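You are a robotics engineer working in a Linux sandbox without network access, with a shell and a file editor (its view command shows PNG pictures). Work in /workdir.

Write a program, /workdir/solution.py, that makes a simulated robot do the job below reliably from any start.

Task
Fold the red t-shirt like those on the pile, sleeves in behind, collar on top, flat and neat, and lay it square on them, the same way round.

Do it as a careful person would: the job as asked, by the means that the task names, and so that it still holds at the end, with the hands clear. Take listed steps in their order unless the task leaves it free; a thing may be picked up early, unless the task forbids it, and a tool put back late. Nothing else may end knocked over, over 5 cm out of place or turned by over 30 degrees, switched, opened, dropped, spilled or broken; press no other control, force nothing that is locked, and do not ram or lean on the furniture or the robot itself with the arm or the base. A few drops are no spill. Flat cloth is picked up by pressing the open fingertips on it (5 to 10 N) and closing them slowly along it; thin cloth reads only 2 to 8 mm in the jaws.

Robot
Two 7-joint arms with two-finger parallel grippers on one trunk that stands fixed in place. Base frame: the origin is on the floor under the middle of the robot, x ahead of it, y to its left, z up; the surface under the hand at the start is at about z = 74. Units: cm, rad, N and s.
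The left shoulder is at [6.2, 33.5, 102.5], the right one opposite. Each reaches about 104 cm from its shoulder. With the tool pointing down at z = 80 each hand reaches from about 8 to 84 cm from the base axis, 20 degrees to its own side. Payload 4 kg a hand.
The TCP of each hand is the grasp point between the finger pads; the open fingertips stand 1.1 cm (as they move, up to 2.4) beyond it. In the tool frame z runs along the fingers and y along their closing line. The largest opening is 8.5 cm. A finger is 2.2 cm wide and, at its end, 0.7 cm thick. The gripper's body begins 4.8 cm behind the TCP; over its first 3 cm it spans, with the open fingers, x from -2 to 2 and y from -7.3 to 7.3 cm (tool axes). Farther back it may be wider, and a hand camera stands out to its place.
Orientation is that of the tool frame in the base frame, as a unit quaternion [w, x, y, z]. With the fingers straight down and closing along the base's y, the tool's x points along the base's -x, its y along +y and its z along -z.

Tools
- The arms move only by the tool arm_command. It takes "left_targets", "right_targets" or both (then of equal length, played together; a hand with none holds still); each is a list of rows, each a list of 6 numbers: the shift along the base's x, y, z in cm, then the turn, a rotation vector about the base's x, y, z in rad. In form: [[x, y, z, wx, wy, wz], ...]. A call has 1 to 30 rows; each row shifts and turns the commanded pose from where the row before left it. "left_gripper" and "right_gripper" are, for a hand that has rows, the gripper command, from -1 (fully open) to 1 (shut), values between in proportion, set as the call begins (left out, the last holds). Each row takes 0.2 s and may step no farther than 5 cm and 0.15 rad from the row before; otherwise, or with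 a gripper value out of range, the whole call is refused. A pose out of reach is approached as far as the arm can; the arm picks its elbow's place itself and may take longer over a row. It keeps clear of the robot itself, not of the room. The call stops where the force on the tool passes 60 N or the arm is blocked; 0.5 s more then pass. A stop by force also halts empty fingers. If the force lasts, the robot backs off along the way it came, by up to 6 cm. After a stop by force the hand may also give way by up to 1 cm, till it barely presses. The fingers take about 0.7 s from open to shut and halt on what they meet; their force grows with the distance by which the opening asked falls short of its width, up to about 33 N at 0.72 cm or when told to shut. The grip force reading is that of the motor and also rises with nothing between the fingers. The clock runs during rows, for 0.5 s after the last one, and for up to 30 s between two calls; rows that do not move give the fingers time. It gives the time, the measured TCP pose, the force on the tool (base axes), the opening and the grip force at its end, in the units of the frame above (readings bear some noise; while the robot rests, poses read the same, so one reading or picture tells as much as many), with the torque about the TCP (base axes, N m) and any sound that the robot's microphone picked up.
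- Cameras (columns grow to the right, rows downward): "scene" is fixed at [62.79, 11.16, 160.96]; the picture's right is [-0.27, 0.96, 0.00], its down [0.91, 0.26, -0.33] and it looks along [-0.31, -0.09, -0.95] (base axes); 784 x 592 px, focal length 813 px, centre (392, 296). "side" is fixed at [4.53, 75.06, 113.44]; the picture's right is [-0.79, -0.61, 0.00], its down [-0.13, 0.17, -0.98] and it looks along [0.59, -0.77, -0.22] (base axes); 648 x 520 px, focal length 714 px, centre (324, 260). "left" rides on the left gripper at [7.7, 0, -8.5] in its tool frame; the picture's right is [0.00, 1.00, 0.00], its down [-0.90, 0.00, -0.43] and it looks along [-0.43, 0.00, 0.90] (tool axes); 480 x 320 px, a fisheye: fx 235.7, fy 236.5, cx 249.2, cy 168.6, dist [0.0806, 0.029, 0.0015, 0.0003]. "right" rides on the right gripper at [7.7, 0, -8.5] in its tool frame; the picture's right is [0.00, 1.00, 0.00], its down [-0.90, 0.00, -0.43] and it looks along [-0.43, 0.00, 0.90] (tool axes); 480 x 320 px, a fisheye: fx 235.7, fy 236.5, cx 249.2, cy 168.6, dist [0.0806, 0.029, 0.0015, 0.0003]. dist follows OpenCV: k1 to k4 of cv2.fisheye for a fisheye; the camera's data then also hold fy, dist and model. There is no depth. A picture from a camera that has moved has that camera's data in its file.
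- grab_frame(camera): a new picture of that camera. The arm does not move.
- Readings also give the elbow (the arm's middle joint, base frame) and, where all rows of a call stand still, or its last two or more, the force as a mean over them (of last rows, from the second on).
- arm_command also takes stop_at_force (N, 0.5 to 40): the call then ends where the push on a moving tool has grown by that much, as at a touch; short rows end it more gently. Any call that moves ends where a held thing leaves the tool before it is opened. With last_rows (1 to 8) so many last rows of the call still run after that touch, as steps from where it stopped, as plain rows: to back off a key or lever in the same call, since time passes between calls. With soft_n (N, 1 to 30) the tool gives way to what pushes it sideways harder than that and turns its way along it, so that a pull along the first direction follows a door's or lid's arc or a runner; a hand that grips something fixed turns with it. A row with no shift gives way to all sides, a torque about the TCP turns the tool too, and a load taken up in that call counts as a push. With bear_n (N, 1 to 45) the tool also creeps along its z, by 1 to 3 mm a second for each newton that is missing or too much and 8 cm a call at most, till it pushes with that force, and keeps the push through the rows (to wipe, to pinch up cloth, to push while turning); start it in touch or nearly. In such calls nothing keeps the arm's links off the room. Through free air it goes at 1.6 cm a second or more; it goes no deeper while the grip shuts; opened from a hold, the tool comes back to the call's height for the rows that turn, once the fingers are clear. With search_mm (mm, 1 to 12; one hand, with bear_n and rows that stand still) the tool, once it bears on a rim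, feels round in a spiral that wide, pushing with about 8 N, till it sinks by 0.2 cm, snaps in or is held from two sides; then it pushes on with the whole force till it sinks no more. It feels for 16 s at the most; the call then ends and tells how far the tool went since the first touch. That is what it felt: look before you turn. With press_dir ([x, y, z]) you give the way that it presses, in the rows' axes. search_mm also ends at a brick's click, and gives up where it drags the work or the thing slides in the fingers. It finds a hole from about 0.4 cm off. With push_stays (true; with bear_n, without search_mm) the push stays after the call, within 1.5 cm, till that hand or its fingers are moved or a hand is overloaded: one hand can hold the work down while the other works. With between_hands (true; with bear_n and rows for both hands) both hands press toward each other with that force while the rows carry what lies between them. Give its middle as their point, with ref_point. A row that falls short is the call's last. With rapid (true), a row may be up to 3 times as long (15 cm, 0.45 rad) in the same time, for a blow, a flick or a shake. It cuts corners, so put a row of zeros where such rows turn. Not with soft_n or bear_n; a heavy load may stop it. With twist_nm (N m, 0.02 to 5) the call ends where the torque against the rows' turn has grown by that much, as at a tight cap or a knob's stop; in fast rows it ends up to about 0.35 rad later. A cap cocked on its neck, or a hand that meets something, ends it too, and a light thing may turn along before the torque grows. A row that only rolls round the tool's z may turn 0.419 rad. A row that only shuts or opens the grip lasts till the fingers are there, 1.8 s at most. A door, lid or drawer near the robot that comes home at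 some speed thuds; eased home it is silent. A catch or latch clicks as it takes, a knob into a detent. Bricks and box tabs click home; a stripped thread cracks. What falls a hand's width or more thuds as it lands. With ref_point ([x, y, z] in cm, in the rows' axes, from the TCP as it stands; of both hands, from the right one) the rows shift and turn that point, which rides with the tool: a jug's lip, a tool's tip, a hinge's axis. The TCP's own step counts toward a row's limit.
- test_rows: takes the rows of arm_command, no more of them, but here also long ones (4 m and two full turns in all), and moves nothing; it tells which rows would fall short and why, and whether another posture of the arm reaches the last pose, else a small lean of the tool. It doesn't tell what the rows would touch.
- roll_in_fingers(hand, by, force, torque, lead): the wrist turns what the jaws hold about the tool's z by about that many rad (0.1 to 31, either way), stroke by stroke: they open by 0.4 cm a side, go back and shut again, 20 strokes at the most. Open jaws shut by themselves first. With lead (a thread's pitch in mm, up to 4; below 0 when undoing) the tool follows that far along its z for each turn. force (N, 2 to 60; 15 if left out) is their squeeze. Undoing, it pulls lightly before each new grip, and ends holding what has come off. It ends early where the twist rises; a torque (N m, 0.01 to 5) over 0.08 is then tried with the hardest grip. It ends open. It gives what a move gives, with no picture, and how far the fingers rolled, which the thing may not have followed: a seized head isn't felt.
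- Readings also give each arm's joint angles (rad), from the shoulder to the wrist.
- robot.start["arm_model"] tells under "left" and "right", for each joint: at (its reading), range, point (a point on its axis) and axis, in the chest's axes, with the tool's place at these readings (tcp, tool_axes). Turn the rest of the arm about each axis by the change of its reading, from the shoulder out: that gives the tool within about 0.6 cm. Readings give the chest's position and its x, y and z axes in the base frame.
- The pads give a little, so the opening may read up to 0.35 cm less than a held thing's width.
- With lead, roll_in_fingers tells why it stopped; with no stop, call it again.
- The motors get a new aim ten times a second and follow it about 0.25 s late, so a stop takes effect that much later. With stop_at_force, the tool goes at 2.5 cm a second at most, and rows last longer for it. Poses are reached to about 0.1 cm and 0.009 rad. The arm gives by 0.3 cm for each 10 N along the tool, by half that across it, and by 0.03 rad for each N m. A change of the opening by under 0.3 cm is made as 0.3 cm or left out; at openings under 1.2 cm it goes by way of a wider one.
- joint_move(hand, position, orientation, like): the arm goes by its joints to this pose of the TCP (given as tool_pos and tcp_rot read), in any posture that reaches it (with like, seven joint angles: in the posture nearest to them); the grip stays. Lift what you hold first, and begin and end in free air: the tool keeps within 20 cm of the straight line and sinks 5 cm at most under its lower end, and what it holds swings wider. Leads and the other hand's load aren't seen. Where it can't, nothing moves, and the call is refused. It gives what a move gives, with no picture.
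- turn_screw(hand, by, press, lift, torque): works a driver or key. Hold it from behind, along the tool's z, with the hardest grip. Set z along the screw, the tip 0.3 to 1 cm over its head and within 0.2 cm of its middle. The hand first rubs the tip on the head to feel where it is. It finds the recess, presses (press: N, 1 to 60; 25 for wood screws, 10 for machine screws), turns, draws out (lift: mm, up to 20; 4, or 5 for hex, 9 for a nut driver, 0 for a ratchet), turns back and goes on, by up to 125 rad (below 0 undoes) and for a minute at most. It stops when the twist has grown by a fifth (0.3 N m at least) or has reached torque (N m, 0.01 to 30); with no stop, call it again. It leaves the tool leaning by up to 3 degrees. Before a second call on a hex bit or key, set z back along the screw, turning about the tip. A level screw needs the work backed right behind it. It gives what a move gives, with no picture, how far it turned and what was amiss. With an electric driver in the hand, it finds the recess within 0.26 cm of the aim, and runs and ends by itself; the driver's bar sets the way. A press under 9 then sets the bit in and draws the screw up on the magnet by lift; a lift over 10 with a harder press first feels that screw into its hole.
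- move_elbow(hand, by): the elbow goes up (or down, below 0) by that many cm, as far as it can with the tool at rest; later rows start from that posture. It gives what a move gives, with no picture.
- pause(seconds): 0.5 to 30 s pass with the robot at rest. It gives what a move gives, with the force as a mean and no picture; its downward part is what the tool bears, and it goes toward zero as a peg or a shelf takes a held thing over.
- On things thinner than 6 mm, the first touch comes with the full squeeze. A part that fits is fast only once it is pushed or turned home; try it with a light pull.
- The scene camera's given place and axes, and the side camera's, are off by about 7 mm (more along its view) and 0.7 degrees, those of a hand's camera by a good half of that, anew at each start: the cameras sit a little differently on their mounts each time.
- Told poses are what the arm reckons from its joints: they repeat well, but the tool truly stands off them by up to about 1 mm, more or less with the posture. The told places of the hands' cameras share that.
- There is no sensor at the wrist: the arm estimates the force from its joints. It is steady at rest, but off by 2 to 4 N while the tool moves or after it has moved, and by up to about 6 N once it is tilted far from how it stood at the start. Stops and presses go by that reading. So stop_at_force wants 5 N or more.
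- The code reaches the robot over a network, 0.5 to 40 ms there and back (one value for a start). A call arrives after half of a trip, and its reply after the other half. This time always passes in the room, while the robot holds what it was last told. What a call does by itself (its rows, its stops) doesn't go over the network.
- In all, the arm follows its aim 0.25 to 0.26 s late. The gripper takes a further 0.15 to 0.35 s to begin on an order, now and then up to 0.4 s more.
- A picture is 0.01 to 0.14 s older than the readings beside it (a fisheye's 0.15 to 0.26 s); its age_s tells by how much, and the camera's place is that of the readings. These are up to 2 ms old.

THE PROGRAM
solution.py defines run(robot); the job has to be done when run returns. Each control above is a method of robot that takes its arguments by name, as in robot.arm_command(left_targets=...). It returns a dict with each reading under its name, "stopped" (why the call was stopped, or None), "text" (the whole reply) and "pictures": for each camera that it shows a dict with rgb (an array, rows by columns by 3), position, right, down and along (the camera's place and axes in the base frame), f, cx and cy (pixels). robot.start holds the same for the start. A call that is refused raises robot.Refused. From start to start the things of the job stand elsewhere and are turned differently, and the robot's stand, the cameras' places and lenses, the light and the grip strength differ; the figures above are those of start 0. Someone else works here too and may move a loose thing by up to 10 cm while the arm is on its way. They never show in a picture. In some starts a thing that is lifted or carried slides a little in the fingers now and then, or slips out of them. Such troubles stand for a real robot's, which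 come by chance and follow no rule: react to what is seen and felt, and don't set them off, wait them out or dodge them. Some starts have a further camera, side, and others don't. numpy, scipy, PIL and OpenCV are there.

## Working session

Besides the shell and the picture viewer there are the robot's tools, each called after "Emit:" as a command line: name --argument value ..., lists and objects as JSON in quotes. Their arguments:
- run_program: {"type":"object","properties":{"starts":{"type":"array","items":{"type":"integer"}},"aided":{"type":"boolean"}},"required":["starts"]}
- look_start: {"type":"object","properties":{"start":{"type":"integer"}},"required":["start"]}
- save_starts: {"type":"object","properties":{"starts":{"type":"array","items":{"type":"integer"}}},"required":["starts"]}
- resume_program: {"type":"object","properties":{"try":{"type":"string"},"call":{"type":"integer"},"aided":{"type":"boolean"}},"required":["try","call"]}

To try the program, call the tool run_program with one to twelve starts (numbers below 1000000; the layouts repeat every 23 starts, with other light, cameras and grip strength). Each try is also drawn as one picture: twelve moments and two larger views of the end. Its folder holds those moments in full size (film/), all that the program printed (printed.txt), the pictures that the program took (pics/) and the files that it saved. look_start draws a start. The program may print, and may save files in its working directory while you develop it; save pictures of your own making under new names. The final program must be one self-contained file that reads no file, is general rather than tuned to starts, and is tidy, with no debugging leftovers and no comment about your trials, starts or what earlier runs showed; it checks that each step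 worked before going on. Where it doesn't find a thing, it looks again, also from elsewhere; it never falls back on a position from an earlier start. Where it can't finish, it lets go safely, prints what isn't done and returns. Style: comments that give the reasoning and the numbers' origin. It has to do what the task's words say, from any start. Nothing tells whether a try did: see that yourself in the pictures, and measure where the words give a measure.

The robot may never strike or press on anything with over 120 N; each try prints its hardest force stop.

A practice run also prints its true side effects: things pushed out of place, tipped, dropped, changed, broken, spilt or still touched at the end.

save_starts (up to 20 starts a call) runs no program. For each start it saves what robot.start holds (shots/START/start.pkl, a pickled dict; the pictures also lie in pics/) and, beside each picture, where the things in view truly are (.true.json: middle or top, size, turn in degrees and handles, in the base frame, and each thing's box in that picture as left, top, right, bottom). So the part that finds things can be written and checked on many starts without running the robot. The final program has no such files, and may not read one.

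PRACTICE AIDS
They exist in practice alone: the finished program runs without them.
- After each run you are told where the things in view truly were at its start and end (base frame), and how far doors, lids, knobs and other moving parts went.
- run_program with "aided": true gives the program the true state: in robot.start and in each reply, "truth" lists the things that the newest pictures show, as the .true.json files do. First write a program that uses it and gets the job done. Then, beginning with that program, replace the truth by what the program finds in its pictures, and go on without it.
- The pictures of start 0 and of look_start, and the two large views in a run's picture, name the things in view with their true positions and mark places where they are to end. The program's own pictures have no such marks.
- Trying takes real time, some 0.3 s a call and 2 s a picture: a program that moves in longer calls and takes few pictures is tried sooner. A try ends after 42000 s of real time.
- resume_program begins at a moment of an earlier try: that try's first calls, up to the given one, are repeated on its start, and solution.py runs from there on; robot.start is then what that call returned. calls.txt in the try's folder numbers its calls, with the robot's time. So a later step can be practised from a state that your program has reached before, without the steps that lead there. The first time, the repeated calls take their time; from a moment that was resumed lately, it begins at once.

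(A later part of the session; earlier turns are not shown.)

```bash
cd /workdir/runs; for n in 92 95 99 100 107 128; do echo "=========== $n"; grep -E '^####|^## |= (match|place|front|packet|result)|MISHAP|choice|got|layout' 021_start$n/log.txt | grep -v 'force on the tool' | sed -e 's/TRUTH.*open/open/' | cut -c1-230; done | head -330
```

```text
=========== 92
#### attempt 1
## survey t 0.0 real 0
layout 0 {'FORCE': 'result'}
## fetch_back t 52.0 real 204
   = match [41.23, 0.92, 2.79] 0.22 area 337.72 hem [30.72, 19.71] strain 151.85 154.91 0.0 span 20.87
## draw_out t 56.3 real 223
   got (0.47, 44.5, 0.0)
   got (0.47, 12.2, 0.0)
## lay_by_corners t 80.2 real 1230
   = match [71.8, 21.62, -0.77] 0.48 area 920.6 hem [26.72, 1.9] strain 0.0 0.0 396.83 span 45.44
   got (0.45, 45.0, 0.2) (0.28, 44.5, 0.0)
## lay_by_corners t 101.8 real 1958
   = match [48.77, 22.88, 0.14] 0.59 area 1034.16 hem [1.29, 0.89] strain 0.0 0.0 102.6 span 44.77
## lay_by_hem t 127.8 real 2564
   got (0.47, 6.1, 0.0) (0.35, 44.6, 0.3)
   = place [53.66, 19.21, 0.86] misfit 0.31 ends [-21.63, 22.06] wide [20.69, -18.09] edges [14.6, 15.8, 16.1, 18.2, 19.9, 16.6] [14.6, 15.5, 15.4, 16.0, 17.2, 16.0] open 0.91 top 76.8
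   = front 3.75
   = place [53.62, 19.23, 0.86] misfit 0.32 ends [-21.52, 22.03] wide [20.69, -18.19] edges [14.3, 15.8, 15.9, 18.0, 19.7, 16.4] [14.7, 15.6, 15.5, 16.1, 17.2, 16.0] open 0.91 top 76.8
## take_side t 165.7 real 3377
choice (-1, 11, 'right') 3.33
   got (0.25, 44.7, 0.08) (0.25, 44.5, 0.22)
   = place [62.32, 11.88, 0.88] misfit 0.38 ends [-21.2, 22.01] wide [23.78, -18.87] edges [15.2, 16.0, 16.1, 21.8, 22.8, 16.7] [15.5, 16.1, 16.1, 16.4, 17.7, 17.6] open 0.94 top 76.5
## take_side t 182.9 real 3776
choice (1, 13, 'right') 1.92
   got (0.25, 44.7, 0.08) (0.28, 45.7, 0.08)
   = place [52.69, 20.51, 0.92] misfit 0.26 ends [-20.91, 21.42] wide [9.48, -17.15] edges [9.1, 9.2, 8.9, 8.9, 9.3, 9.6] [15.2, 15.5, 15.0, 15.0, 16.3, 15.7] open 0.69 top 76.6
## take_side t 203.5 real 4291
choice (-1, 0, 'right') 1.67
   got (0.28, 45.0, 0.08) (0.25, 44.9, 0.14)
   = place [53.81, 20.45, 0.9] misfit 0.21 ends [-21.06, 21.55] wide [9.22, -9.49] edges [9.0, 9.3, 9.3, 9.1, 9.2, 9.3] [8.9, 9.2, 9.1, 8.9, 9.2, 9.4] open 0.54 top 77.1
## fold_in_half t 222.8 real 4538
choice 12 1.57
   got (0.4, 12.3, 0.21) (0.28, 44.9, 0.2)
   = packet [54.51, 22.67, 0.94] size 22.03 20.43 misfit 0.26 edges [9.9, 10.0, 10.0, 9.7] [10.4, 9.5, 9.5, 9.9] open 0.29 top 78.0
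## lay_on_pile t 255.7 real 5245
   got (0.35, 44.7, 0.28) (0.35, 44.8, 0.47)
## check_result t 274.5 real 5743
MISHAP the folded shirt is not square
## put_down t 286.7 real 5782
#### attempt 2
## fetch_back t 293.6 real 5808
## draw_out t 298.9 real 5830
   got (0.4, 16.4, 0.0)
   = match [67.74, 19.85, -0.07] 0.27 area 368.84 hem [23.15, 32.4] strain 5.57 0.0 103.05 span 26.94
## draw_out t 337.5 real 6716
   got (0.47, 8.3, 0.0)
   got (0.47, 7.3, 0.0)
## lay_by_corners t 369.8 real 7273
   = match [75.75, 17.3, 1.95] 0.37 area 794.36 hem [0.88, 1.0] strain 326.04 16.27 49.44 span 13.29
## draw_out t 383.0 real 7473
   got (0.47, 9.9, 0.4)
   got (0.47, 9.2, 0.0)
## lay_by_corners t 414.7 real 8289
   = match [80.5, 22.4, -2.65] 0.28 area 627.56 hem [0.93, 1.1] strain 135.21 228.27 0.0 span 36.55
## draw_out t 427.5 real 8447
   got (0.4, 45.0, 0.1)
   got (0.45, 11.7, 0.0)
## lay_by_corners t 453.5 real 8919
   = match [79.21, 21.83, -2.65] 0.26 area 614.52 hem [3.66, 1.61] strain 143.18 236.36 0.0 span 36.2
## draw_out t 469.3 real 9103
   got (0.55, 9.8, 0.24)
   got (0.33, 44.9, 0.0)
## lay_by_corners t 493.6 real 9491
   = match [77.28, 21.53, 1.68] 0.33 area 650.6 hem [11.92, 10.21] strain 187.33 0.0 67.47 span 25.5
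## draw_out t 506.5 real 9658
   got (0.4, 44.6, 0.12)
   got (0.28, 13.2, 0.16)
## lay_by_corners t 531.7 real 10145
   = match [78.23, 21.14, 1.26] 0.29 area 702.64 hem [14.17, 16.11] strain 225.92 0.0 164.69 span 30.74
## draw_out t 544.8 real 10337
   got (0.45, 8.0, 0.16)
   got (0.25, 44.6, 0.22)
## lay_by_corners t 570.5 real 10700
   = match [77.58, 21.47, 1.33] 0.37 area 787.12 hem [6.01, 15.63] strain 300.51 0.0 162.49 span 30.8
   got (0.33, 44.8, 0.0) (0.45, 6.3, 0.38)
## lay_by_corners t 594.7 real 11004
   = match [57.39, 15.47, 0.28] 0.49 area 986.44 hem [1.34, 10.86] strain 0.0 0.0 109.77 span 30.78
   got (0.45, 10.1, 0.0) (0.45, 44.4, 0.0)
## lay_by_corners t 620.5 real 11328
   = match [57.44, 14.37, 0.21] 0.48 area 1054.64 hem [1.23, 6.31] strain 0.0 0.0 109.52 span 30.91
   got (0.45, 9.6, 0.0) (0.47, 11.7, 0.0)
## lay_by_corners t 646.9 real 11706
MISHAP the shirt does not lie flat
## put_down t 661.1 real 11868
#### attempt 3
## fetch_back t 668.2 real 11886
   = match [58.06, 15.4, 0.28] 0.56 area 1103.96 hem [1.78, 6.54] strain 0.0 0.0 110.65 span 30.8
   got (0.33, 45.0, 0.0) (0.4, 16.1, 0.0)
## lay_by_corners t 683.5 real 12075
   = match [55.93, 16.27, 0.21] 0.56 area 1121.16 hem [1.42, 1.77] strain 0.03 0.0 110.86 span 31.03
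## lay_by_hem t 709.9 real 12296
   got (0.33, 45.3, 0.0) (0.33, 14.7, 0.36)
## put_down t 731.2 real 12626
=========== 95
#### attempt 1
## survey t 0.0 real 0
layout 3 {'FAKE': [9]}
## fetch_back t 50.7 real 196
   = match [40.87, -11.32, -3.14] 0.23 area 343.48 hem [30.7, 20.5] strain 150.11 168.75 0.0 span 21.48
## draw_out t 55.8 real 213
   got (0.6, 23.4, 0.0)
   got (0.68, 4.0, 0.0)
## lay_by_corners t 82.6 real 1152
MISHAP stopped in row 4 (right hand): the held thing left the tool; the commanded pose is now the measured one
## put_down t 83.8 real 1199
#### attempt 2
## fetch_back t 94.1 real 1830
   = match [68.08, 5.93, 0.14] 0.22 area 352.72 hem [24.24, 28.25] strain 85.68 0.0 128.93 span 25.6
## draw_out t 97.7 real 1847
   got (0.64, 3.4, 0.0)
   got (0.44, 3.7, 0.0)
## lay_by_corners t 125.4 real 3030
   = match [79.41, 10.71, 1.95] 0.49 area 796.76 hem [3.04, 3.31] strain 86.34 16.95 18.43 span 20.93
## draw_out t 138.6 real 3377
   got (0.48, 24.0, 0.22)
   got (0.32, 24.1, 0.0)
## lay_by_corners t 160.2 real 4115
   = match [75.28, 15.1, 0.77] 0.5 area 926.4 hem [7.34, 23.56] strain 127.29 0.0 163.88 span 47.69
   got (0.48, 2.3, 0.0) (0.28, 23.9, 0.44)
## lay_by_corners t 183.9 real 4525
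   = match [51.87, 17.3, 0.0] 0.65 area 1114.56 hem [1.35, 2.61] strain 0.0 0.0 104.27 span 46.0
## lay_by_hem t 209.2 real 4911
   got (0.32, 23.8, 0.0) (0.48, 23.4, 0.12)
   = place [62.26, 8.99, 0.75] misfit 0.46 ends [-21.66, 21.79] wide [23.58, -21.11] edges [16.0, 16.0, 15.8, 20.1, 22.6, 17.1] [15.4, 16.1, 16.6, 20.9, 19.7, 15.6] open 0.95 top 76.6
   = front 8.45
## turn_over t 240.0 real 5395
   got (0.44, 3.3, 0.0) (0.44, 7.8, 0.0)
## lay_by_corners t 250.7 real 5556
   = match [54.09, 13.28, 0.42] 0.63 area 1216.44 hem [1.74, 2.47] strain 0.07 0.01 118.03 span 30.23
   got (0.32, 3.9, 0.0) (0.68, 20.4, 0.0)
## lay_by_corners t 276.8 real 6062
MISHAP stopped in row 4 (left hand): the held thing left the tool; the commanded pose is now the measured one
## put_down t 278.0 real 6099
#### attempt 3
## fetch_back t 287.7 real 6340
   = match [53.48, 11.97, 0.49] 0.39 area 823.12 hem [0.96, 2.4] strain 0.05 0.0 3.75 span 38.87
## lay_by_hem t 304.1 real 6401
   got (0.4, 24.2, 0.0) (0.44, 3.5, 0.36)
   = place [60.56, 9.9, 0.71] misfit 0.25 ends [-21.77, 21.83] wide [16.32, -19.69] edges [15.4, 15.7, 15.5, 16.2, 14.9, 11.9] [14.8, 15.6, 15.3, 19.0, 19.6, 15.3] open 0.87 top 76.9
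   = front 2.96
   = place [60.54, 9.99, 0.71] misfit 0.25 ends [-21.76, 21.79] wide [16.32, -19.87] edges [15.3, 15.7, 15.6, 16.2, 14.7, 11.9] [14.9, 15.6, 15.6, 19.2, 19.6, 15.3] open 0.87 top 76.9
## take_side t 344.6 real 6920
choice (1, 13, 'right') 2.15
   got (0.48, 4.2, 0.08) (0.28, 23.7, 0.08)
   = place [52.13, 20.07, 0.72] misfit 0.36 ends [-21.51, 21.79] wide [16.51, -24.33] edges [16.0, 15.9, 15.9, 16.6, 15.2, 12.1] [15.4, 16.2, 16.2, 20.9, 24.4, 17.0] open 0.9 top 76.4
## take_side t 366.3 real 7179
choice (-1, 13, 'right') 1.55
   got (0.24, 24.1, 0.08) (0.24, 23.3, 0.16)
   = place [61.3, 11.47, 0.69] misfit 0.2 ends [-21.32, 21.81] wide [16.41, -10.34] edges [15.1, 15.3, 15.3, 16.4, 14.7, 11.6] [9.9, 10.4, 10.3, 10.0, 10.1, 10.2] open 0.7 top 76.3
## take_side t 387.5 real 7420
choice (1, 0, 'right') 1.2
   got (0.28, 24.0, 0.08) (0.24, 23.9, 0.08)
   = place [61.03, 12.11, 0.7] misfit 0.5 ends [-21.74, 22.4] wide [12.85, -10.01] edges [9.8, 10.0, 9.5, 13.0, 10.9, 9.2] [9.4, 10.2, 9.9, 9.7, 9.6, 9.5] open 0.57 top 77.9
## fold_in_half t 403.4 real 7724
choice 12 1.21
   got (0.28, 23.7, 0.21) (0.4, 23.6, 0.21)
MISHAP the folded shirt is not square
## put_down t 441.6 real 8300
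=========== 99
#### attempt 1
## survey t 0.0 real 0
layout 7 {'TIPK': -1}
## fetch_back t 51.5 real 208
   = match [52.17, -13.89, -3.14] 0.23 area 341.76 hem [31.39, 20.41] strain 165.26 175.54 0.0 span 21.48
## draw_out t 56.8 real 229
   got (0.48, 9.9, 0.16)
   got (0.45, 40.2, 0.0)
## lay_by_corners t 85.9 real 1213
   = match [81.7, 19.99, -2.37] 0.29 area 685.24 hem [3.4, 0.71] strain 163.74 130.15 0.07 span 37.48
## draw_out t 99.3 real 1696
   got (0.45, 9.8, 0.5)
   got (0.24, 40.8, 0.0)
## lay_by_corners t 125.4 real 2720
   = match [77.62, 10.56, -0.49] 0.38 area 820.08 hem [23.35, 7.1] strain 0.0 0.0 110.31 span 34.93
   got (0.48, 6.1, 0.0) (0.33, 5.3, 0.0)
## lay_by_corners t 149.3 real 3451
   = match [53.59, 3.47, -1.26] 0.44 area 967.8 hem [2.56, 6.86] strain 0.0 6.59 0.4 span 31.06
   got (0.27, 41.1, 0.0) (0.48, 7.6, 0.0)
## lay_by_corners t 173.9 real 4197
   = match [61.34, -0.02, 0.35] 0.48 area 1023.56 hem [1.63, 9.48] strain 0.0 0.0 159.45 span 30.78
   got (0.45, 6.2, 0.0) (0.39, 41.0, 0.0)
## lay_by_corners t 203.7 real 4645
   = match [59.99, -0.21, 0.28] 0.56 area 1117.04 hem [1.06, 5.45] strain 0.0 0.0 158.57 span 31.28
   got (0.45, 9.7, 0.0) (0.6, 7.6, 0.0)
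## lay_by_corners t 227.9 real 5336
   = match [59.14, -0.19, 0.28] 0.56 area 1144.88 hem [0.41, 3.55] strain 0.0 0.0 159.58 span 31.59
## lay_by_hem t 253.5 real 5596
   got (0.36, 7.7, 0.0) (0.36, 9.8, 0.22)
   = place [65.05, 3.39, 0.77] misfit 0.4 ends [-21.98, 21.66] wide [20.22, -18.25] edges [15.2, 15.8, 15.8, 18.1, 20.2, 15.9] [14.7, 16.0, 16.3, 17.1, 18.3, 17.5] open 0.9 top 77.6
   = front 3.21
   = place [65.24, 3.46, 0.77] misfit 0.43 ends [-22.08, 21.61] wide [20.47, -18.11] edges [15.4, 15.9, 16.0, 18.4, 20.3, 16.1] [14.5, 16.0, 16.2, 16.9, 18.2, 17.4] open 0.9 top 77.6
## take_side t 291.1 real 6137
choice (1, 13, 'right') 2.75
   got (0.36, 40.7, 0.08) (0.33, 41.3, 0.08)
   = place [57.02, 13.61, 0.86] misfit 0.49 ends [-21.64, 21.67] wide [22.1, -18.98] edges [15.7, 16.1, 16.4, 19.9, 22.0, 16.0] [14.6, 15.8, 16.0, 17.7, 19.1, 17.5] open 0.91 top 76.9
## take_side t 309.3 real 6436
choice (-1, 11, 'right') 3.12
   got (0.21, 40.8, 0.08) (0.27, 40.6, 0.35)
   = place [65.66, 7.42, 0.78] misfit 0.33 ends [-21.24, 21.4] wide [22.3, -11.07] edges [14.9, 15.4, 15.5, 19.1, 21.7, 16.3] [8.0, 9.5, 10.3, 10.5, 11.1, 10.9] open 0.74 top 77.7
## take_side t 327.6 real 6771
choice (1, 0, 'right') 1.6
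   got (0.24, 40.9, 0.08) (0.24, 40.5, 0.08)
   = place [65.81, 7.77, 0.84] misfit 0.34 ends [-21.92, 21.73] wide [10.17, -9.72] edges [9.1, 9.4, 9.3, 9.1, 9.6, 10.3] [8.1, 9.3, 9.7, 9.8, 9.8, 9.2] open 0.54 top 77.7
## fold_in_half t 347.2 real 7019
choice 16 1.98
   got (0.36, 41.0, 0.2) (0.27, 9.4, 0.21)
   = packet [64.56, 6.1, 0.87] size 22.4 20.01 misfit 0.31 edges [10.4, 9.7, 9.7, 9.7] [9.3, 9.8, 9.7, 9.6] open 0.29 top 78.6
## lay_on_pile t 381.4 real 7571
   got (0.39, 40.5, 0.28) (0.51, 40.9, 0.47)
## check_result t 401.1 real 8228
MISHAP the folded shirt is not of the pile's size
## put_down t 413.6 real 8277
#### attempt 2
## fetch_back t 421.0 real 8298
## draw_out t 423.9 real 8310
   got (0.33, 41.1, 0.0)
   = match [48.69, 22.28, -2.93] 0.26 area 370.96 hem [26.71, 27.8] strain 119.16 118.73 0.0 span 27.08
## draw_out t 456.3 real 8826
   got (0.24, 8.1, 0.0)
   got (0.39, 11.8, 0.0)
## lay_by_corners t 488.5 real 9285
   = match [79.47, 12.36, 0.91] 0.39 area 777.36 hem [4.71, 26.02] strain 135.01 0.01 168.67 span 40.89
   got (0.33, 18.3, 0.0) (0.45, 6.7, 0.44)
## lay_by_corners t 512.4 real 9595
   = match [54.95, 4.9, -0.07] 0.55 area 992.0 hem [1.06, 1.04] strain 0.0 0.0 150.24 span 41.55
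## lay_by_hem t 535.7 real 9801
   got (0.33, 40.3, 0.0) (0.36, 40.7, 0.04)
   = place [64.69, 3.08, 0.7] misfit 0.29 ends [-21.64, 22.12] wide [24.13, -19.38] edges [15.2, 15.7, 15.9, 20.7, 24.1, 16.7] [15.2, 16.1, 15.4, 16.9, 19.4, 15.3] open 0.93 top 77.7
   = front 10.26
## turn_over t 565.6 real 10154
   got (0.21, 41.5, 0.0) (0.39, 15.7, 0.0)
## lay_by_corners t 576.0 real 10311
   = match [59.4, 17.65, 0.28] 0.67 area 1220.32 hem [1.28, 0.9] strain 1.0 0.0 121.51 span 29.48
   got (0.15, 40.5, 0.0) (0.51, 40.8, 0.0)
## lay_by_corners t 594.0 real 10523
   = match [59.46, 4.66, -0.28] 0.62 area 1236.92 hem [1.49, 1.28] strain 0.0 0.0 150.55 span 30.46
## lay_by_hem t 617.5 real 10757
   got (0.36, 13.9, 0.22) (0.33, 4.5, 0.02)
   = place [63.02, 4.08, 0.72] misfit 0.34 ends [-21.56, 21.9] wide [19.5, -23.25] edges [14.8, 15.5, 15.8, 19.8, 18.6, 16.6] [15.5, 16.1, 16.3, 20.8, 22.3, 17.4] open 0.94 top 76.7
   = front 2.54
   = place [63.13, 3.99, 0.72] misfit 0.35 ends [-21.5, 22.0] wide [19.64, -23.27] edges [15.0, 15.7, 16.0, 19.8, 18.7, 16.4] [15.4, 16.0, 16.5, 20.7, 22.4, 17.4] open 0.94 top 76.7
## take_side t 659.3 real 11144
choice (1, 13, 'right') 2.26
   got (0.27, 40.8, 0.08) (0.27, 40.9, 0.08)
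   = place [54.67, 14.76, 0.75] misfit 0.42 ends [-21.33, 21.94] wide [20.07, -24.58] edges [15.3, 15.8, 16.2, 20.0, 19.6, 17.2] [16.2, 16.0, 16.3, 21.2, 24.1, 17.2] open 0.95 top 76.4
## take_side t 677.2 real 11325
choice (-1, 13, 'right') 1.45
   got (0.24, 40.8, 0.08) (0.24, 40.5, 0.45)
   = place [64.22, 5.85, 0.7] misfit 0.18 ends [-21.46, 21.83] wide [19.5, -9.73] edges [15.1, 15.3, 15.3, 19.6, 18.9, 16.5] [9.5, 9.4, 9.3, 9.4, 9.6, 9.7] open 0.73 top 76.7
## take_side t 696.0 real 11560
choice (1, 0, 'right') 1.24
   got (0.27, 41.1, 0.08) (0.21, 40.7, 0.08)
   = place [64.24, 6.19, 0.71] misfit 0.19 ends [-21.67, 21.64] wide [9.73, -9.18] edges [9.7, 9.6, 9.0, 8.8, 9.2, 9.1] [9.1, 9.3, 9.1, 9.0, 9.0, 9.0] open 0.54 top 78.1
## fold_in_half t 712.3 real 11750
choice 12 1.26
   got (0.24, 40.5, 0.21) (0.45, 41.2, 0.21)
   = packet [66.75, 9.17, 0.68] size 22.76 18.79 misfit 0.24 edges [9.1, 9.3, 9.1, 9.1] [8.9, 9.3, 9.4, 9.6] open 0.29 top 77.7
## lay_on_pile t 742.4 real 12128
   got (0.57, 41.1, 0.28) (0.48, 40.7, 0.44)
## check_result t 759.8 real 12520
## put_down t 766.0 real 12537
=========== 100
#### attempt 1
## survey t 0.0 real 0
layout 8 {'FORCE': 'fold1'}
## fetch_back t 50.1 real 202
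   = match [37.72, 6.82, 3.0] 0.24 area 344.28 hem [30.84, 20.27] strain 141.24 130.6 0.0 span 21.82
## draw_out t 54.5 real 221
   got (0.62, 14.3, 0.0)
   got (0.2, 39.9, 0.0)
## lay_by_corners t 78.4 real 1172
   = match [74.35, 13.58, -0.63] 0.46 area 992.96 hem [18.39, 1.28] strain 2.73 0.0 208.02 span 44.87
   got (0.66, 24.7, 0.22) (0.39, 10.1, 0.0)
## lay_by_corners t 101.5 real 2143
   = match [48.66, 19.77, 0.14] 0.63 area 1046.44 hem [0.62, 0.94] strain 0.0 0.0 106.28 span 45.16
## lay_by_hem t 124.6 real 2633
   got (0.51, 9.9, 0.0) (0.47, 9.7, 0.24)
   = place [59.58, 10.01, 0.64] misfit 0.4 ends [-21.78, 22.32] wide [19.64, -24.64] edges [15.4, 15.9, 16.1, 18.1, 19.2, 16.5] [15.9, 16.1, 16.0, 21.3, 24.3, 17.2] open 0.96 top 76.7
   = front 3.16
   = place [59.75, 9.82, 0.64] misfit 0.41 ends [-21.66, 22.28] wide [19.95, -24.39] edges [15.5, 16.2, 16.4, 18.4, 19.4, 16.8] [15.6, 15.9, 15.7, 21.0, 24.0, 16.9] open 0.96 top 76.7
## take_side t 162.4 real 3486
choice (1, 13, 'right') 2.4
   got (0.27, 39.9, 0.08) (0.27, 39.5, 0.08)
   = place [51.78, 21.4, 0.68] misfit 0.51 ends [-21.26, 22.27] wide [20.11, -25.24] edges [15.2, 15.8, 16.1, 19.4, 19.6, 16.4] [16.5, 16.7, 16.8, 21.7, 24.7, 17.8] open 0.96 top 76.0
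## take_side t 180.7 real 3869
choice (-1, 13, 'right') 1.34
   got (0.23, 39.4, 0.08) (0.2, 39.9, 0.2)
MISHAP forced
## put_down t 195.3 real 4234
#### attempt 2
## fetch_back t 204.5 real 4252
   = match [60.11, 10.68, 0.7] 0.52 area 1074.04 hem [1.8, 5.46] strain 2.55 0.0 131.86 span 25.13
   got (0.47, 5.9, 0.0) (0.43, 7.3, 0.0)
## lay_by_corners t 224.4 real 4461
   = match [57.36, 16.52, 0.14] 0.52 area 1096.72 hem [0.26, 7.67] strain 0.65 0.0 102.98 span 32.81
   got (0.43, 39.4, 0.0) (0.43, 8.0, 0.0)
## lay_by_corners t 249.8 real 5124
   = match [50.81, 19.13, 0.21] 0.49 area 937.96 hem [0.29, 2.18] strain 0.0 0.0 109.75 span 34.81
## lay_by_hem t 273.8 real 5426
   got (0.31, 18.0, 0.0) (0.47, 5.9, 0.26)
   = place [59.28, 10.3, 0.74] misfit 0.34 ends [-21.43, 22.62] wide [19.89, -23.54] edges [14.1, 15.5, 15.8, 20.0, 19.4, 16.0] [14.6, 15.5, 15.8, 19.6, 23.0, 17.7] open 0.93 top 76.4
   = front 3.29
   = place [59.34, 10.51, 0.72] misfit 0.34 ends [-21.56, 22.25] wide [19.67, -23.84] edges [14.3, 15.6, 15.7, 19.2, 19.1, 16.3] [14.3, 15.7, 15.9, 19.7, 23.3, 17.6] open 0.93 top 76.4
## take_side t 314.9 real 5937
choice (1, 13, 'right') 2.31
   got (0.27, 39.9, 0.08) (0.31, 39.9, 0.08)
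   = place [51.38, 20.91, 0.76] misfit 0.43 ends [-21.38, 21.83] wide [20.5, -24.44] edges [15.2, 16.3, 16.6, 19.4, 20.5, 17.1] [15.1, 15.8, 15.9, 21.1, 24.2, 17.3] open 0.95 top 76.5
## take_side t 332.6 real 6151
choice (-1, 13, 'right') 1.42
   got (0.16, 39.6, 0.08) (0.27, 39.5, 0.13)
   = place [60.54, 12.37, 0.73] misfit 0.24 ends [-21.18, 22.0] wide [19.34, -11.01] edges [14.7, 15.5, 15.5, 18.9, 19.1, 16.0] [10.1, 10.6, 10.4, 10.3, 10.7, 11.0] open 0.75 top 77.8
## take_side t 351.1 real 6431
choice (1, 0, 'right') 1.25
   got (0.27, 39.5, 0.08) (0.23, 40.3, 0.08)
   = place [60.86, 12.63, 0.77] misfit 0.23 ends [-21.75, 21.63] wide [10.1, -9.65] edges [10.1, 9.6, 9.3, 9.3, 9.5, 9.2] [9.4, 9.6, 9.4, 9.3, 9.2, 9.1] open 0.55 top 78.0
## fold_in_half t 369.5 real 6671
choice 12 1.34
   got (0.39, 39.6, 0.21) (0.31, 40.1, 0.21)
MISHAP the folded shirt is not of the pile's size
## put_down t 407.5 real 7221
#### attempt 3
## fetch_back t 415.9 real 7240
   = match [65.41, 26.98, -2.3] 0.26 area 447.84 hem [0.53, 11.34] strain 125.49 37.74 0.36 span 22.6
## draw_out t 419.6 real 7253
   got (0.35, 13.7, 0.0)
   got (0.47, 39.8, 0.0)
## lay_by_corners t 447.7 real 7982
   = match [62.03, 13.13, 0.0] 0.29 area 574.64 hem [2.45, 2.93] strain 0.06 0.0 113.43 span 25.68
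## draw_out t 462.2 real 8262
```

```bash
cd /workdir/runs; for n in 100 107 128; do echo "=========== $n"; grep -E '^####|^## |= (match|place|front|packet|result)|MISHAP|choice|got|layout' 021_start$n/log.txt | grep -v 'force on the tool' | sed -e 's/TRUTH.*open/open/' | cut -c1-230 | ( [ $n = 100 ] && tail -n +62 || cat ); done | head -260
```

```text
=========== 100
## draw_out t 419.6 real 7253
   got (0.35, 13.7, 0.0)
   got (0.47, 39.8, 0.0)
## lay_by_corners t 447.7 real 7982
   = match [62.03, 13.13, 0.0] 0.29 area 574.64 hem [2.45, 2.93] strain 0.06 0.0 113.43 span 25.68
## draw_out t 462.2 real 8262
   got (0.43, 39.2, 0.58)
   got (0.47, 12.1, 0.0)
## lay_by_corners t 487.1 real 8744
   = match [72.74, 15.38, -3.14] 0.59 area 1017.2 hem [0.66, 1.79] strain 113.75 137.77 0.0 span 40.27
   got (0.51, 7.9, 0.16) (0.39, 39.8, 0.42)
## lay_by_corners t 512.4 real 9066
   = match [44.61, 20.48, 0.14] 0.49 area 1050.4 hem [1.43, 1.07] strain 0.0 0.11 101.98 span 43.01
## lay_by_hem t 535.1 real 9274
   got (0.43, 5.1, 0.0) (0.43, 6.1, 0.1)
   = place [60.48, 9.47, 0.73] misfit 0.46 ends [-21.81, 21.74] wide [20.67, -23.43] edges [15.6, 16.1, 16.2, 19.3, 19.4, 16.3] [15.7, 16.2, 16.0, 19.5, 23.6, 18.4] open 0.96 top 76.9
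   = front 2.97
   = place [60.67, 9.39, 0.74] misfit 0.47 ends [-21.93, 21.7] wide [20.9, -23.21] edges [15.5, 16.1, 16.3, 19.4, 19.6, 16.5] [15.9, 16.1, 15.7, 19.1, 23.2, 18.5] open 0.96 top 76.9
## take_side t 574.9 real 9719
choice (1, 13, 'right') 2.11
   got (0.27, 39.4, 0.08) (0.27, 39.8, 0.08)
   = place [52.21, 20.04, 0.8] misfit 0.48 ends [-21.32, 21.84] wide [21.95, -24.05] edges [15.6, 16.5, 16.8, 21.1, 20.4, 16.2] [15.9, 16.0, 16.0, 20.6, 23.8, 18.2] open 0.96 top 76.1
## take_side t 594.2 real 9911
choice (-1, 13, 'right') 1.71
   got (0.23, 39.4, 0.08) (0.2, 40.4, 0.18)
   = place [61.61, 11.57, 0.78] misfit 0.22 ends [-21.12, 21.58] wide [20.66, -10.49] edges [14.6, 15.3, 15.4, 19.5, 19.5, 15.4] [10.4, 10.4, 9.8, 9.9, 10.0, 10.3] open 0.75 top 76.8
## take_side t 614.1 real 10144
choice (1, 0, 'right') 1.39
   got (0.27, 39.9, 0.08) (0.35, 39.5, 0.08)
   = place [61.54, 11.87, 0.78] misfit 0.23 ends [-21.46, 21.78] wide [9.98, -9.45] edges [10.0, 9.9, 9.3, 9.4, 9.6, 9.3] [9.2, 9.6, 9.6, 9.4, 9.3, 9.3] open 0.55 top 77.5
## fold_in_half t 632.5 real 10332
choice 12 1.38
   got (0.16, 40.2, 0.21) (0.16, 40.0, 0.21)
   = packet [63.57, 13.32, 0.83] size 22.83 20.17 misfit 0.31 edges [9.4, 10.0, 10.1, 10.0] [10.1, 10.0, 10.0, 9.6] open 0.3 top 77.9
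## lay_on_pile t 663.1 real 10609
   got (0.51, 39.5, 0.28) (0.59, 39.6, 0.49)
## check_result t 679.6 real 10986
MISHAP the folded shirt is not of the pile's size
## put_down t 694.1 real 11020
=========== 107
#### attempt 1
## survey t 0.0 real 0
layout 15 {'FORCE': 'fold2'}
## fetch_back t 52.0 real 212
   = match [49.95, 6.5, -3.14] 0.23 area 341.64 hem [31.22, 20.45] strain 134.36 118.36 0.0 span 20.65
## draw_out t 56.6 real 232
   got (0.43, 14.2, 0.0)
   got (0.2, 43.2, 0.0)
## lay_by_corners t 82.1 real 1184
   = match [70.94, 22.07, -0.77] 0.48 area 915.48 hem [25.96, 1.68] strain 0.0 0.0 392.75 span 46.15
   got (0.41, 42.8, 0.18) (0.32, 14.5, 0.0)
## lay_by_corners t 104.9 real 2106
   = match [48.73, 20.21, 0.14] 0.61 area 1013.2 hem [1.4, 1.41] strain 0.0 0.0 104.69 span 44.22
## lay_by_hem t 131.4 real 2635
   got (0.52, 9.0, 0.0) (0.43, 6.6, 0.2)
   = place [55.21, 16.59, 0.91] misfit 0.41 ends [-21.99, 21.85] wide [19.3, -19.96] edges [14.2, 15.7, 16.2, 18.0, 19.3, 15.6] [14.5, 15.7, 15.9, 19.0, 20.1, 17.1] open 0.9 top 77.6
   = front 2.76
   = place [54.91, 16.63, 0.9] misfit 0.4 ends [-21.89, 21.8] wide [18.97, -20.22] edges [14.5, 15.8, 16.1, 17.6, 18.7, 15.2] [14.3, 15.6, 16.2, 19.2, 20.4, 16.8] open 0.9 top 77.6
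## take_side t 168.6 real 3461
choice (-1, 11, 'right') 3.31
   got (0.41, 42.7, 0.08) (0.32, 42.9, 0.29)
   = place [64.55, 9.68, 0.9] misfit 0.42 ends [-21.82, 21.73] wide [24.82, -20.65] edges [15.8, 16.1, 16.6, 22.1, 24.8, 17.4] [15.0, 15.6, 15.9, 19.4, 20.8, 16.9] open 0.96 top 76.8
## take_side t 187.7 real 3977
choice (1, 13, 'right') 1.48
   got (0.24, 42.7, 0.08) (0.32, 42.7, 0.08)
   = place [54.17, 18.44, 0.93] misfit 0.26 ends [-21.31, 21.82] wide [9.06, -23.55] edges [9.0, 9.1, 8.9, 8.8, 8.9, 9.2] [14.7, 15.4, 15.6, 20.6, 23.3, 17.0] open 0.73 top 78.1
## take_side t 206.4 real 4356
choice (-1, 0, 'right') 1.47
   got (0.24, 42.8, 0.08) (0.32, 42.4, 0.22)
MISHAP forced
## put_down t 219.9 real 4599
#### attempt 2
## fetch_back t 230.5 real 4627
   = match [50.77, 23.22, -2.23] 0.35 area 771.48 hem [1.05, 14.57] strain 14.58 2.38 3.01 span 15.81
## draw_out t 233.9 real 4639
   got (0.43, 9.7, 0.0)
   got (0.41, 6.6, 0.0)
## lay_by_corners t 262.6 real 5546
   = match [82.13, 21.23, -2.09] 0.41 area 652.72 hem [8.24, 1.12] strain 154.85 7.2 8.05 span 20.79
## draw_out t 275.2 real 5768
   got (0.32, 43.4, 0.22)
   got (0.41, 12.3, 0.0)
## lay_by_corners t 299.4 real 6392
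   = match [75.07, 21.85, 0.56] 0.54 area 962.16 hem [5.74, 21.07] strain 1.24 0.0 130.39 span 46.59
   got (0.28, 42.5, 0.0) (0.32, 42.9, 0.46)
## lay_by_corners t 322.4 real 6753
   = match [52.66, 17.29, 0.07] 0.55 area 1082.68 hem [1.04, 1.29] strain 0.0 0.0 107.36 span 44.56
## lay_by_hem t 346.1 real 7052
   got (0.43, 8.4, 0.0) (0.36, 15.7, 0.22)
   = place [54.03, 15.48, 0.87] misfit 0.46 ends [-22.01, 21.9] wide [19.64, -25.11] edges [15.7, 16.0, 15.9, 18.7, 19.0, 13.4] [15.5, 15.9, 16.2, 21.1, 24.8, 17.7] open 0.96 top 76.4
   = front 2.51
   = place [54.04, 15.45, 0.86] misfit 0.48 ends [-21.94, 21.98] wide [19.69, -25.28] edges [15.9, 16.1, 16.2, 18.4, 19.0, 13.3] [15.5, 15.8, 16.2, 21.1, 25.1, 17.8] open 0.96 top 76.4
## take_side t 383.9 real 7477
choice (-1, 11, 'right') 2.51
   got (0.24, 42.5, 0.08) (0.28, 42.3, 0.35)
   = place [63.79, 8.61, 0.82] misfit 0.51 ends [-21.77, 21.81] wide [24.29, -25.55] edges [15.6, 16.3, 16.0, 20.7, 23.8, 17.5] [15.8, 16.3, 16.6, 22.3, 25.6, 18.1] open 1.0 top 75.5
## take_side t 403.1 real 7776
choice (1, 13, 'right') 1.42
   got (0.28, 42.8, 0.08) (0.28, 42.8, 0.08)
   = place [54.59, 17.63, 0.83] misfit 0.18 ends [-21.45, 21.73] wide [9.47, -24.36] edges [9.6, 9.1, 8.8, 8.5, 8.5, 9.0] [15.0, 15.3, 15.6, 20.9, 24.1, 16.8] open 0.75 top 77.0
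## take_side t 424.0 real 8121
choice (-1, 0, 'right') 1.37
   got (0.24, 42.6, 0.08) (0.32, 42.6, 0.31)
   = place [55.92, 17.11, 0.83] misfit 0.27 ends [-21.76, 21.73] wide [9.18, -9.26] edges [9.3, 9.0, 8.9, 8.5, 8.6, 8.7] [8.9, 9.3, 8.7, 8.7, 8.9, 8.9] open 0.53 top 77.8
## fold_in_half t 442.9 real 8371
choice 12 1.21
   got (0.64, 8.1, 0.21) (0.36, 42.9, 0.21)
   = packet [56.99, 19.87, 0.81] size 23.21 19.12 misfit 0.3 edges [7.9, 9.8, 9.6, 8.8] [9.1, 9.1, 9.2, 9.4] open 0.3 top 77.3
## lay_on_pile t 484.3 real 8885
   got (0.48, 43.0, 0.28) (0.32, 42.8, 0.4)
## check_result t 504.0 real 9297
MISHAP the folded shirt is not square
## put_down t 517.4 real 9344
#### attempt 3
## fetch_back t 524.3 real 9360
## draw_out t 527.5 real 9372
   got (0.24, 18.0, 0.0)
   = match [66.08, 18.89, -0.21] 0.33 area 509.2 hem [26.91, 28.17] strain 0.0 0.0 104.5 span 36.13
## draw_out t 564.8 real 9785
   got (0.43, 10.0, 0.0)
   got (0.41, 9.5, 0.0)
## lay_by_corners t 597.1 real 10325
   = match [72.77, 24.91, 0.91] 0.33 area 869.52 hem [15.36, 16.16] strain 284.91 0.0 131.63 span 44.49
## draw_out t 609.7 real 10459
   got (0.6, 11.4, 0.38)
   got (0.32, 42.5, 0.0)
## lay_by_corners t 633.9 real 10881
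   = match [67.22, 22.92, -3.14] 0.59 area 1109.48 hem [1.06, 2.04] strain 108.36 278.91 0.0 span 40.0
   got (0.48, 42.6, 0.12) (0.32, 42.3, 0.54)
## lay_by_corners t 657.5 real 11142
   = match [47.02, 21.27, 0.14] 0.56 area 995.0 hem [1.85, 0.56] strain 0.0 0.0 104.87 span 41.28
## lay_by_hem t 684.1 real 11377
   got (0.48, 8.1, 0.0) (0.24, 42.4, 0.22)
   = place [54.33, 15.2, 0.9] misfit 0.46 ends [-22.16, 21.94] wide [22.02, -20.86] edges [15.8, 16.5, 16.4, 21.2, 22.0, 18.0] [15.7, 15.7, 15.6, 17.8, 20.2, 18.3] open 0.95 top 77.4
   = front 3.04
   = place [54.27, 15.25, 0.89] misfit 0.44 ends [-22.01, 21.98] wide [21.8, -21.05] edges [16.0, 16.4, 16.3, 20.9, 21.9, 17.8] [15.5, 15.6, 15.6, 18.2, 20.4, 18.0] open 0.95 top 77.4
## take_side t 721.6 real 11761
choice (-1, 11, 'right') 2.66
   got (0.2, 43.2, 0.08) (0.24, 43.2, 0.39)
   = place [63.83, 8.42, 0.86] misfit 0.5 ends [-21.68, 21.85] wide [25.79, -22.73] edges [16.5, 16.7, 17.0, 22.8, 25.9, 18.3] [15.5, 15.4, 15.4, 19.7, 21.9, 17.6] open 0.98 top 76.5
## take_side t 739.7 real 11943
choice (1, 13, 'right') 1.41
   got (0.41, 9.1, 0.08) (0.24, 42.0, 0.08)
   = place [54.05, 17.52, 0.89] misfit 0.21 ends [-21.66, 21.74] wide [9.1, -22.92] edges [9.3, 8.9, 8.1, 7.9, 8.0, 7.9] [15.3, 15.4, 15.2, 19.6, 22.3, 17.1] open 0.71 top 77.8
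## take_side t 765.3 real 12313
choice (-1, 0, 'right') 1.35
   got (0.24, 43.0, 0.08) (0.2, 42.7, 0.27)
   = place [55.47, 16.88, 0.9] misfit 0.26 ends [-21.94, 21.67] wide [9.58, -9.45] edges [9.5, 9.5, 9.2, 9.0, 8.9, 8.7] [9.3, 9.4, 8.9, 8.6, 8.8, 9.0] open 0.53 top 77.8
## fold_in_half t 781.9 real 12471
choice 12 1.22
   got (0.52, 42.4, 0.21) (0.15, 42.8, 0.21)
## put_down t 789.3 real 12571
=========== 128
#### attempt 1
## survey t 0.0 real 0
layout 13 {}
## fetch_back t 49.8 real 216
   = match [57.3, -29.45, -3.07] 0.24 area 347.84 hem [21.77, 30.68] strain 11.76 447.56 1.53 span 26.45
## draw_out t 54.9 real 236
   got (0.45, 37.4, 0.0)
   got (0.45, 37.8, 0.0) (0.28, 37.4, 0.0)
## lay_by_corners t 82.2 real 856
   = match [75.61, -27.54, 0.0] 0.52 area 1033.2 hem [23.59, 1.31] strain 1170.3 0.0 193.29 span 47.58
   got (0.45, 37.9, 0.26) (0.36, 13.6, 0.0)
## lay_by_corners t 107.1 real 1812
   = match [64.14, -37.76, 1.05] 0.6 area 1052.16 hem [0.96, 1.33] strain 0.1 0.0 1894.47 span 45.51
## lay_by_hem t 132.3 real 2355
   got (0.36, 37.7, 0.24) (0.48, 6.5, 0.48)
   = place [67.21, -27.88, -0.43] misfit 0.38 ends [-21.68, 22.43] wide [24.7, -19.18] edges [15.3, 15.6, 16.1, 22.2, 24.9, 17.3] [15.3, 15.9, 16.2, 16.9, 18.5, 16.8] open 0.94 top 76.4
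   = front 2.26
   = place [67.21, -27.81, -0.44] misfit 0.41 ends [-21.77, 22.34] wide [24.42, -19.44] edges [15.4, 15.6, 15.9, 21.9, 24.5, 17.3] [15.4, 16.1, 16.4, 17.1, 18.8, 17.1] open 0.94 top 76.4
## take_side t 175.0 real 3300
choice (1, 13, 'left') 34.43
   got (0.2, 38.0, 0.18) (0.2, 37.8, 0.55)
   = place [72.64, -17.04, -0.45] misfit 0.82 ends [-20.86, 22.04] wide [25.84, -17.77] edges [17.3, 17.2, 17.7, 23.7, 26.0, 7.3] [15.1, 15.3, 15.2, 15.4, 17.2, 16.2] open 0.91 top 76.4
MISHAP the shirt lies askew
## put_down t 193.7 real 3663
#### attempt 2
## fetch_back t 200.1 real 3700
   = match [73.41, -15.24, -0.49] 0.6 area 1357.76 hem [0.76, 0.92] strain 127.29 0.0 167.57 span 43.97
   got (0.31, 38.3, 0.34) (0.36, 37.5, 0.0)
## lay_by_corners t 211.3 real 3910
   = match [67.18, -37.97, 1.05] 0.63 area 1171.36 hem [0.87, 0.81] strain 0.38 0.0 1714.2 span 43.49
## lay_by_hem t 237.5 real 4355
   got (0.28, 15.6, 0.32) (0.39, 3.9, 0.48)
   = place [66.97, -27.9, -0.5] misfit 0.43 ends [-21.71, 22.69] wide [23.65, -24.02] edges [16.0, 16.2, 16.4, 20.4, 22.9, 17.1] [15.4, 15.6, 15.5, 20.5, 23.7, 17.3] open 0.96 top 76.4
   = front 3.84
   = place [67.27, -27.8, -0.51] misfit 0.42 ends [-21.96, 22.35] wide [23.16, -24.45] edges [16.0, 16.1, 16.3, 19.9, 22.2, 17.2] [15.4, 15.5, 15.9, 21.0, 24.3, 17.7] open 0.96 top 76.4
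## take_side t 277.7 real 4936
choice (1, 11, 'left') 25.86
   got (0.25, 37.7, 0.23) (0.17, 37.5, 0.59)
   = place [73.36, -18.1, -0.5] misfit 0.7 ends [-21.89, 21.93] wide [23.94, -24.51] edges [16.7, 17.0, 17.2, 21.7, 24.0, 15.2] [15.4, 15.6, 15.8, 20.9, 23.9, 17.8] open 0.97 top 76.3
## take_side t 295.5 real 5211
choice (-1, 15, 'left') 17.43
   got (0.25, 37.7, 0.59) (0.28, 37.6, 0.22)
   = place [66.44, -31.55, -0.5] misfit 0.2 ends [-21.47, 21.82] wide [24.15, -9.67] edges [15.0, 15.3, 15.6, 20.4, 23.8, 16.9] [9.5, 9.4, 8.9, 8.7, 9.3, 9.7] open 0.73 top 76.3
## take_side t 316.3 real 5483
choice (1, 0, 'left') 14.39
   got (0.17, 37.4, 0.25) (0.2, 38.0, 0.55)
   = place [67.03, -31.02, -0.48] misfit 0.2 ends [-21.71, 21.77] wide [9.75, -9.41] edges [9.4, 9.7, 9.0, 9.1, 9.5, 9.8] [9.4, 9.5, 9.1, 9.0, 9.2, 9.3] open 0.53 top 77.5
## fold_in_half t 336.1 real 5716
choice 16 11.78
   got (0.31, 37.4, 0.2) (0.25, 37.4, 0.21)
MISHAP the folded shirt is not square
## put_down t 368.5 real 6190
#### attempt 3
## fetch_back t 376.5 real 6211
   = match [76.13, -22.43, -2.16] 0.26 area 430.36 hem [9.36, 0.89] strain 28.38 69.95 0.0 span 19.37
## draw_out t 379.9 real 6223
   got (0.48, 5.7, 0.0)
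MISHAP stopped in row 5 (right hand): the held thing left the tool; the commanded pose is now the measured one
## put_down t 391.9 real 6531
```

```bash
cd /workdir/runs; ls 021_start92 | head -80; cat ../w/crop.py ../w/sheet.py; ls 021_start92/film
```

```text
calls.txt
d01_survey.png
d02_pile.png
d03_shirt_fetch_back.png
d04_pinch_draw_out.png
d05_pinch_draw_out.png
d06_shirt_lay_by_corners.png
d07_pinch_lay_by_corners.png
d08_shirt_lay_by_corners.png
d09_pile.png
d10_pinch_lay_by_hem.png
d11_shirt_lay_by_hem.png
d12_shirt_lay_by_hem.png
d13_pinch_take_side.png
d14_led_take_side_scene.jpg
d15_led_take_side_side.jpg
d16_shirt_take_side.png
d17_take_side_scene.jpg
d18_take_side_side.jpg
d19_pinch_take_side.png
d20_led_take_side_scene.jpg
d21_led_take_side_side.jpg
d22_led_take_side_scene.jpg
d23_led_take_side_side.jpg
d24_shirt_take_side.png
d25_take_side_scene.jpg
d26_take_side_side.jpg
d27_pinch_take_side.png
d28_led_take_side_scene.jpg
d29_led_take_side_side.jpg
d30_shirt_take_side.png
d31_take_side_scene.jpg
d32_take_side_side.jpg
d33_pinch_fold_in_half.png
d34_led_fold_in_half_scene.jpg
d35_led_fold_in_half_side.jpg
d36_led_fold_in_half_scene.jpg
d37_led_fold_in_half_side.jpg
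d38_pile.png
d39_shirt_fold_in_half.png
d40_packet_scene.jpg
d41_packet_side.jpg
d42_pinch_lay_on_pile.png
d43_led_lay_on_pile_scene.jpg
d44_led_lay_on_pile_side.jpg
d45_led_lay_on_pile_scene.jpg
d46_led_lay_on_pile_side.jpg
d47_led_lay_on_pile_scene.jpg
d48_led_lay_on_pile_side.jpg
d49_shirt_fetch_back.png
d50_pinch_draw_out.png
d51_shirt_draw_out.png
d52_pile.png
d53_pinch_draw_out.png
d54_pinch_draw_out.png
d55_shirt_lay_by_corners.png
d56_pinch_draw_out.png
d57_pinch_draw_out.png
d58_shirt_lay_by_corners.png
d59_pinch_draw_out.png
d60_pinch_draw_out.png
d61_shirt_lay_by_corners.png
d62_pinch_draw_out.png
d63_pinch_draw_out.png
d64_shirt_lay_by_corners.png
d65_pinch_draw_out.png
d66_pinch_draw_out.png
d67_shirt_lay_by_corners.png
d68_pinch_draw_out.png
d69_pinch_draw_out.png
d70_shirt_lay_by_corners.png
d71_pinch_lay_by_corners.png
d72_shirt_lay_by_corners.png
d73_pinch_lay_by_corners.png
d74_shirt_lay_by_corners.png
d75_pinch_lay_by_corners.png
d76_shirt_lay_by_corners.png
d77_shirt_fetch_back.png
d78_pinch_fetch_back.png
d79_shirt_lay_by_corners.png
import sys,cv2,numpy as np
# crop.py out cols size files... : crops round the red area
out,cols,S=sys.argv[1],int(sys.argv[2]),int(sys.argv[3])
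ims=[]
for f in sys.argv[4:]:
    im=cv2.imread(f); b,g,r=[im[...,i].astype(float)+4 for i in range(3)]
    m=((np.log(r*b/g/g)>0.3)&(np.log(r/g)>0.45)).astype(np.uint8); m=cv2.morphologyEx(m,cv2.MORPH_OPEN,np.ones((5,5),np.uint8))
    n,lab,st,_=cv2.connectedComponentsWithStats(m)
    if n>1:
        x,y,w,h,_=st[1+np.argmax(st[1:,4])]; s=int(max(w,h)*1.25)+10; cx,cy=x+w//2,y+h//2
        p=cv2.copyMakeBorder(im,s,s,s,s,0); im=p[cy+s-s//2:cy+s+s//2,cx+s-s//2:cx+s+s//2]
    o=cv2.resize(im,(S,S),interpolation=cv2.INTER_CUBIC)
    p=f.split('/'); cv2.putText(o,(p[1] if len(p)>2 else '').replace('_start','/')+' '+p[-1][:-4],(3,14),0,0.45,(0,255,255),1); ims.append(o)
while len(ims)%cols: ims.append(0*ims[0])
cv2.imwrite(out,np.vstack([np.hstack(ims[i:i+cols]) for i in range(0,len(ims),cols)]))
import sys,glob,cv2,numpy as np,os
# sheet.py out cols w h files...
out,cols,w,h=sys.argv[1],int(sys.argv[2]),int(sys.argv[3]),int(sys.argv[4])
ims=[]
for f in sys.argv[5:]:
    im=cv2.imread(f); k=min(w/im.shape[1],h/im.shape[0]); im=cv2.resize(im,None,fx=k,fy=k,interpolation=cv2.INTER_AREA if k<1 else cv2.INTER_CUBIC)
    o=np.zeros((h,w,3),np.uint8); o[:im.shape[0],:im.shape[1]]=im[:h,:w]
    p=f.split('/'); cv2.putText(o,(p[1] if len(p)>2 else '')+' '+p[-1][:-4],(3,14),0,0.45,(0,255,255),1); ims.append(o)
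while len(ims)%cols: ims.append(0*ims[0])
cv2.imwrite(out,np.vstack([np.hstack(ims[i:i+cols]) for i in range(0,len(ims),cols)]))
00_0s.png
01_36s.png
02_75s.png
03_115s.png
04_174s.png
05_212s.png
06_252s.png
07_306s.png
08_426s.png
09_538s.png
10_633s.png
11_731s.png
```

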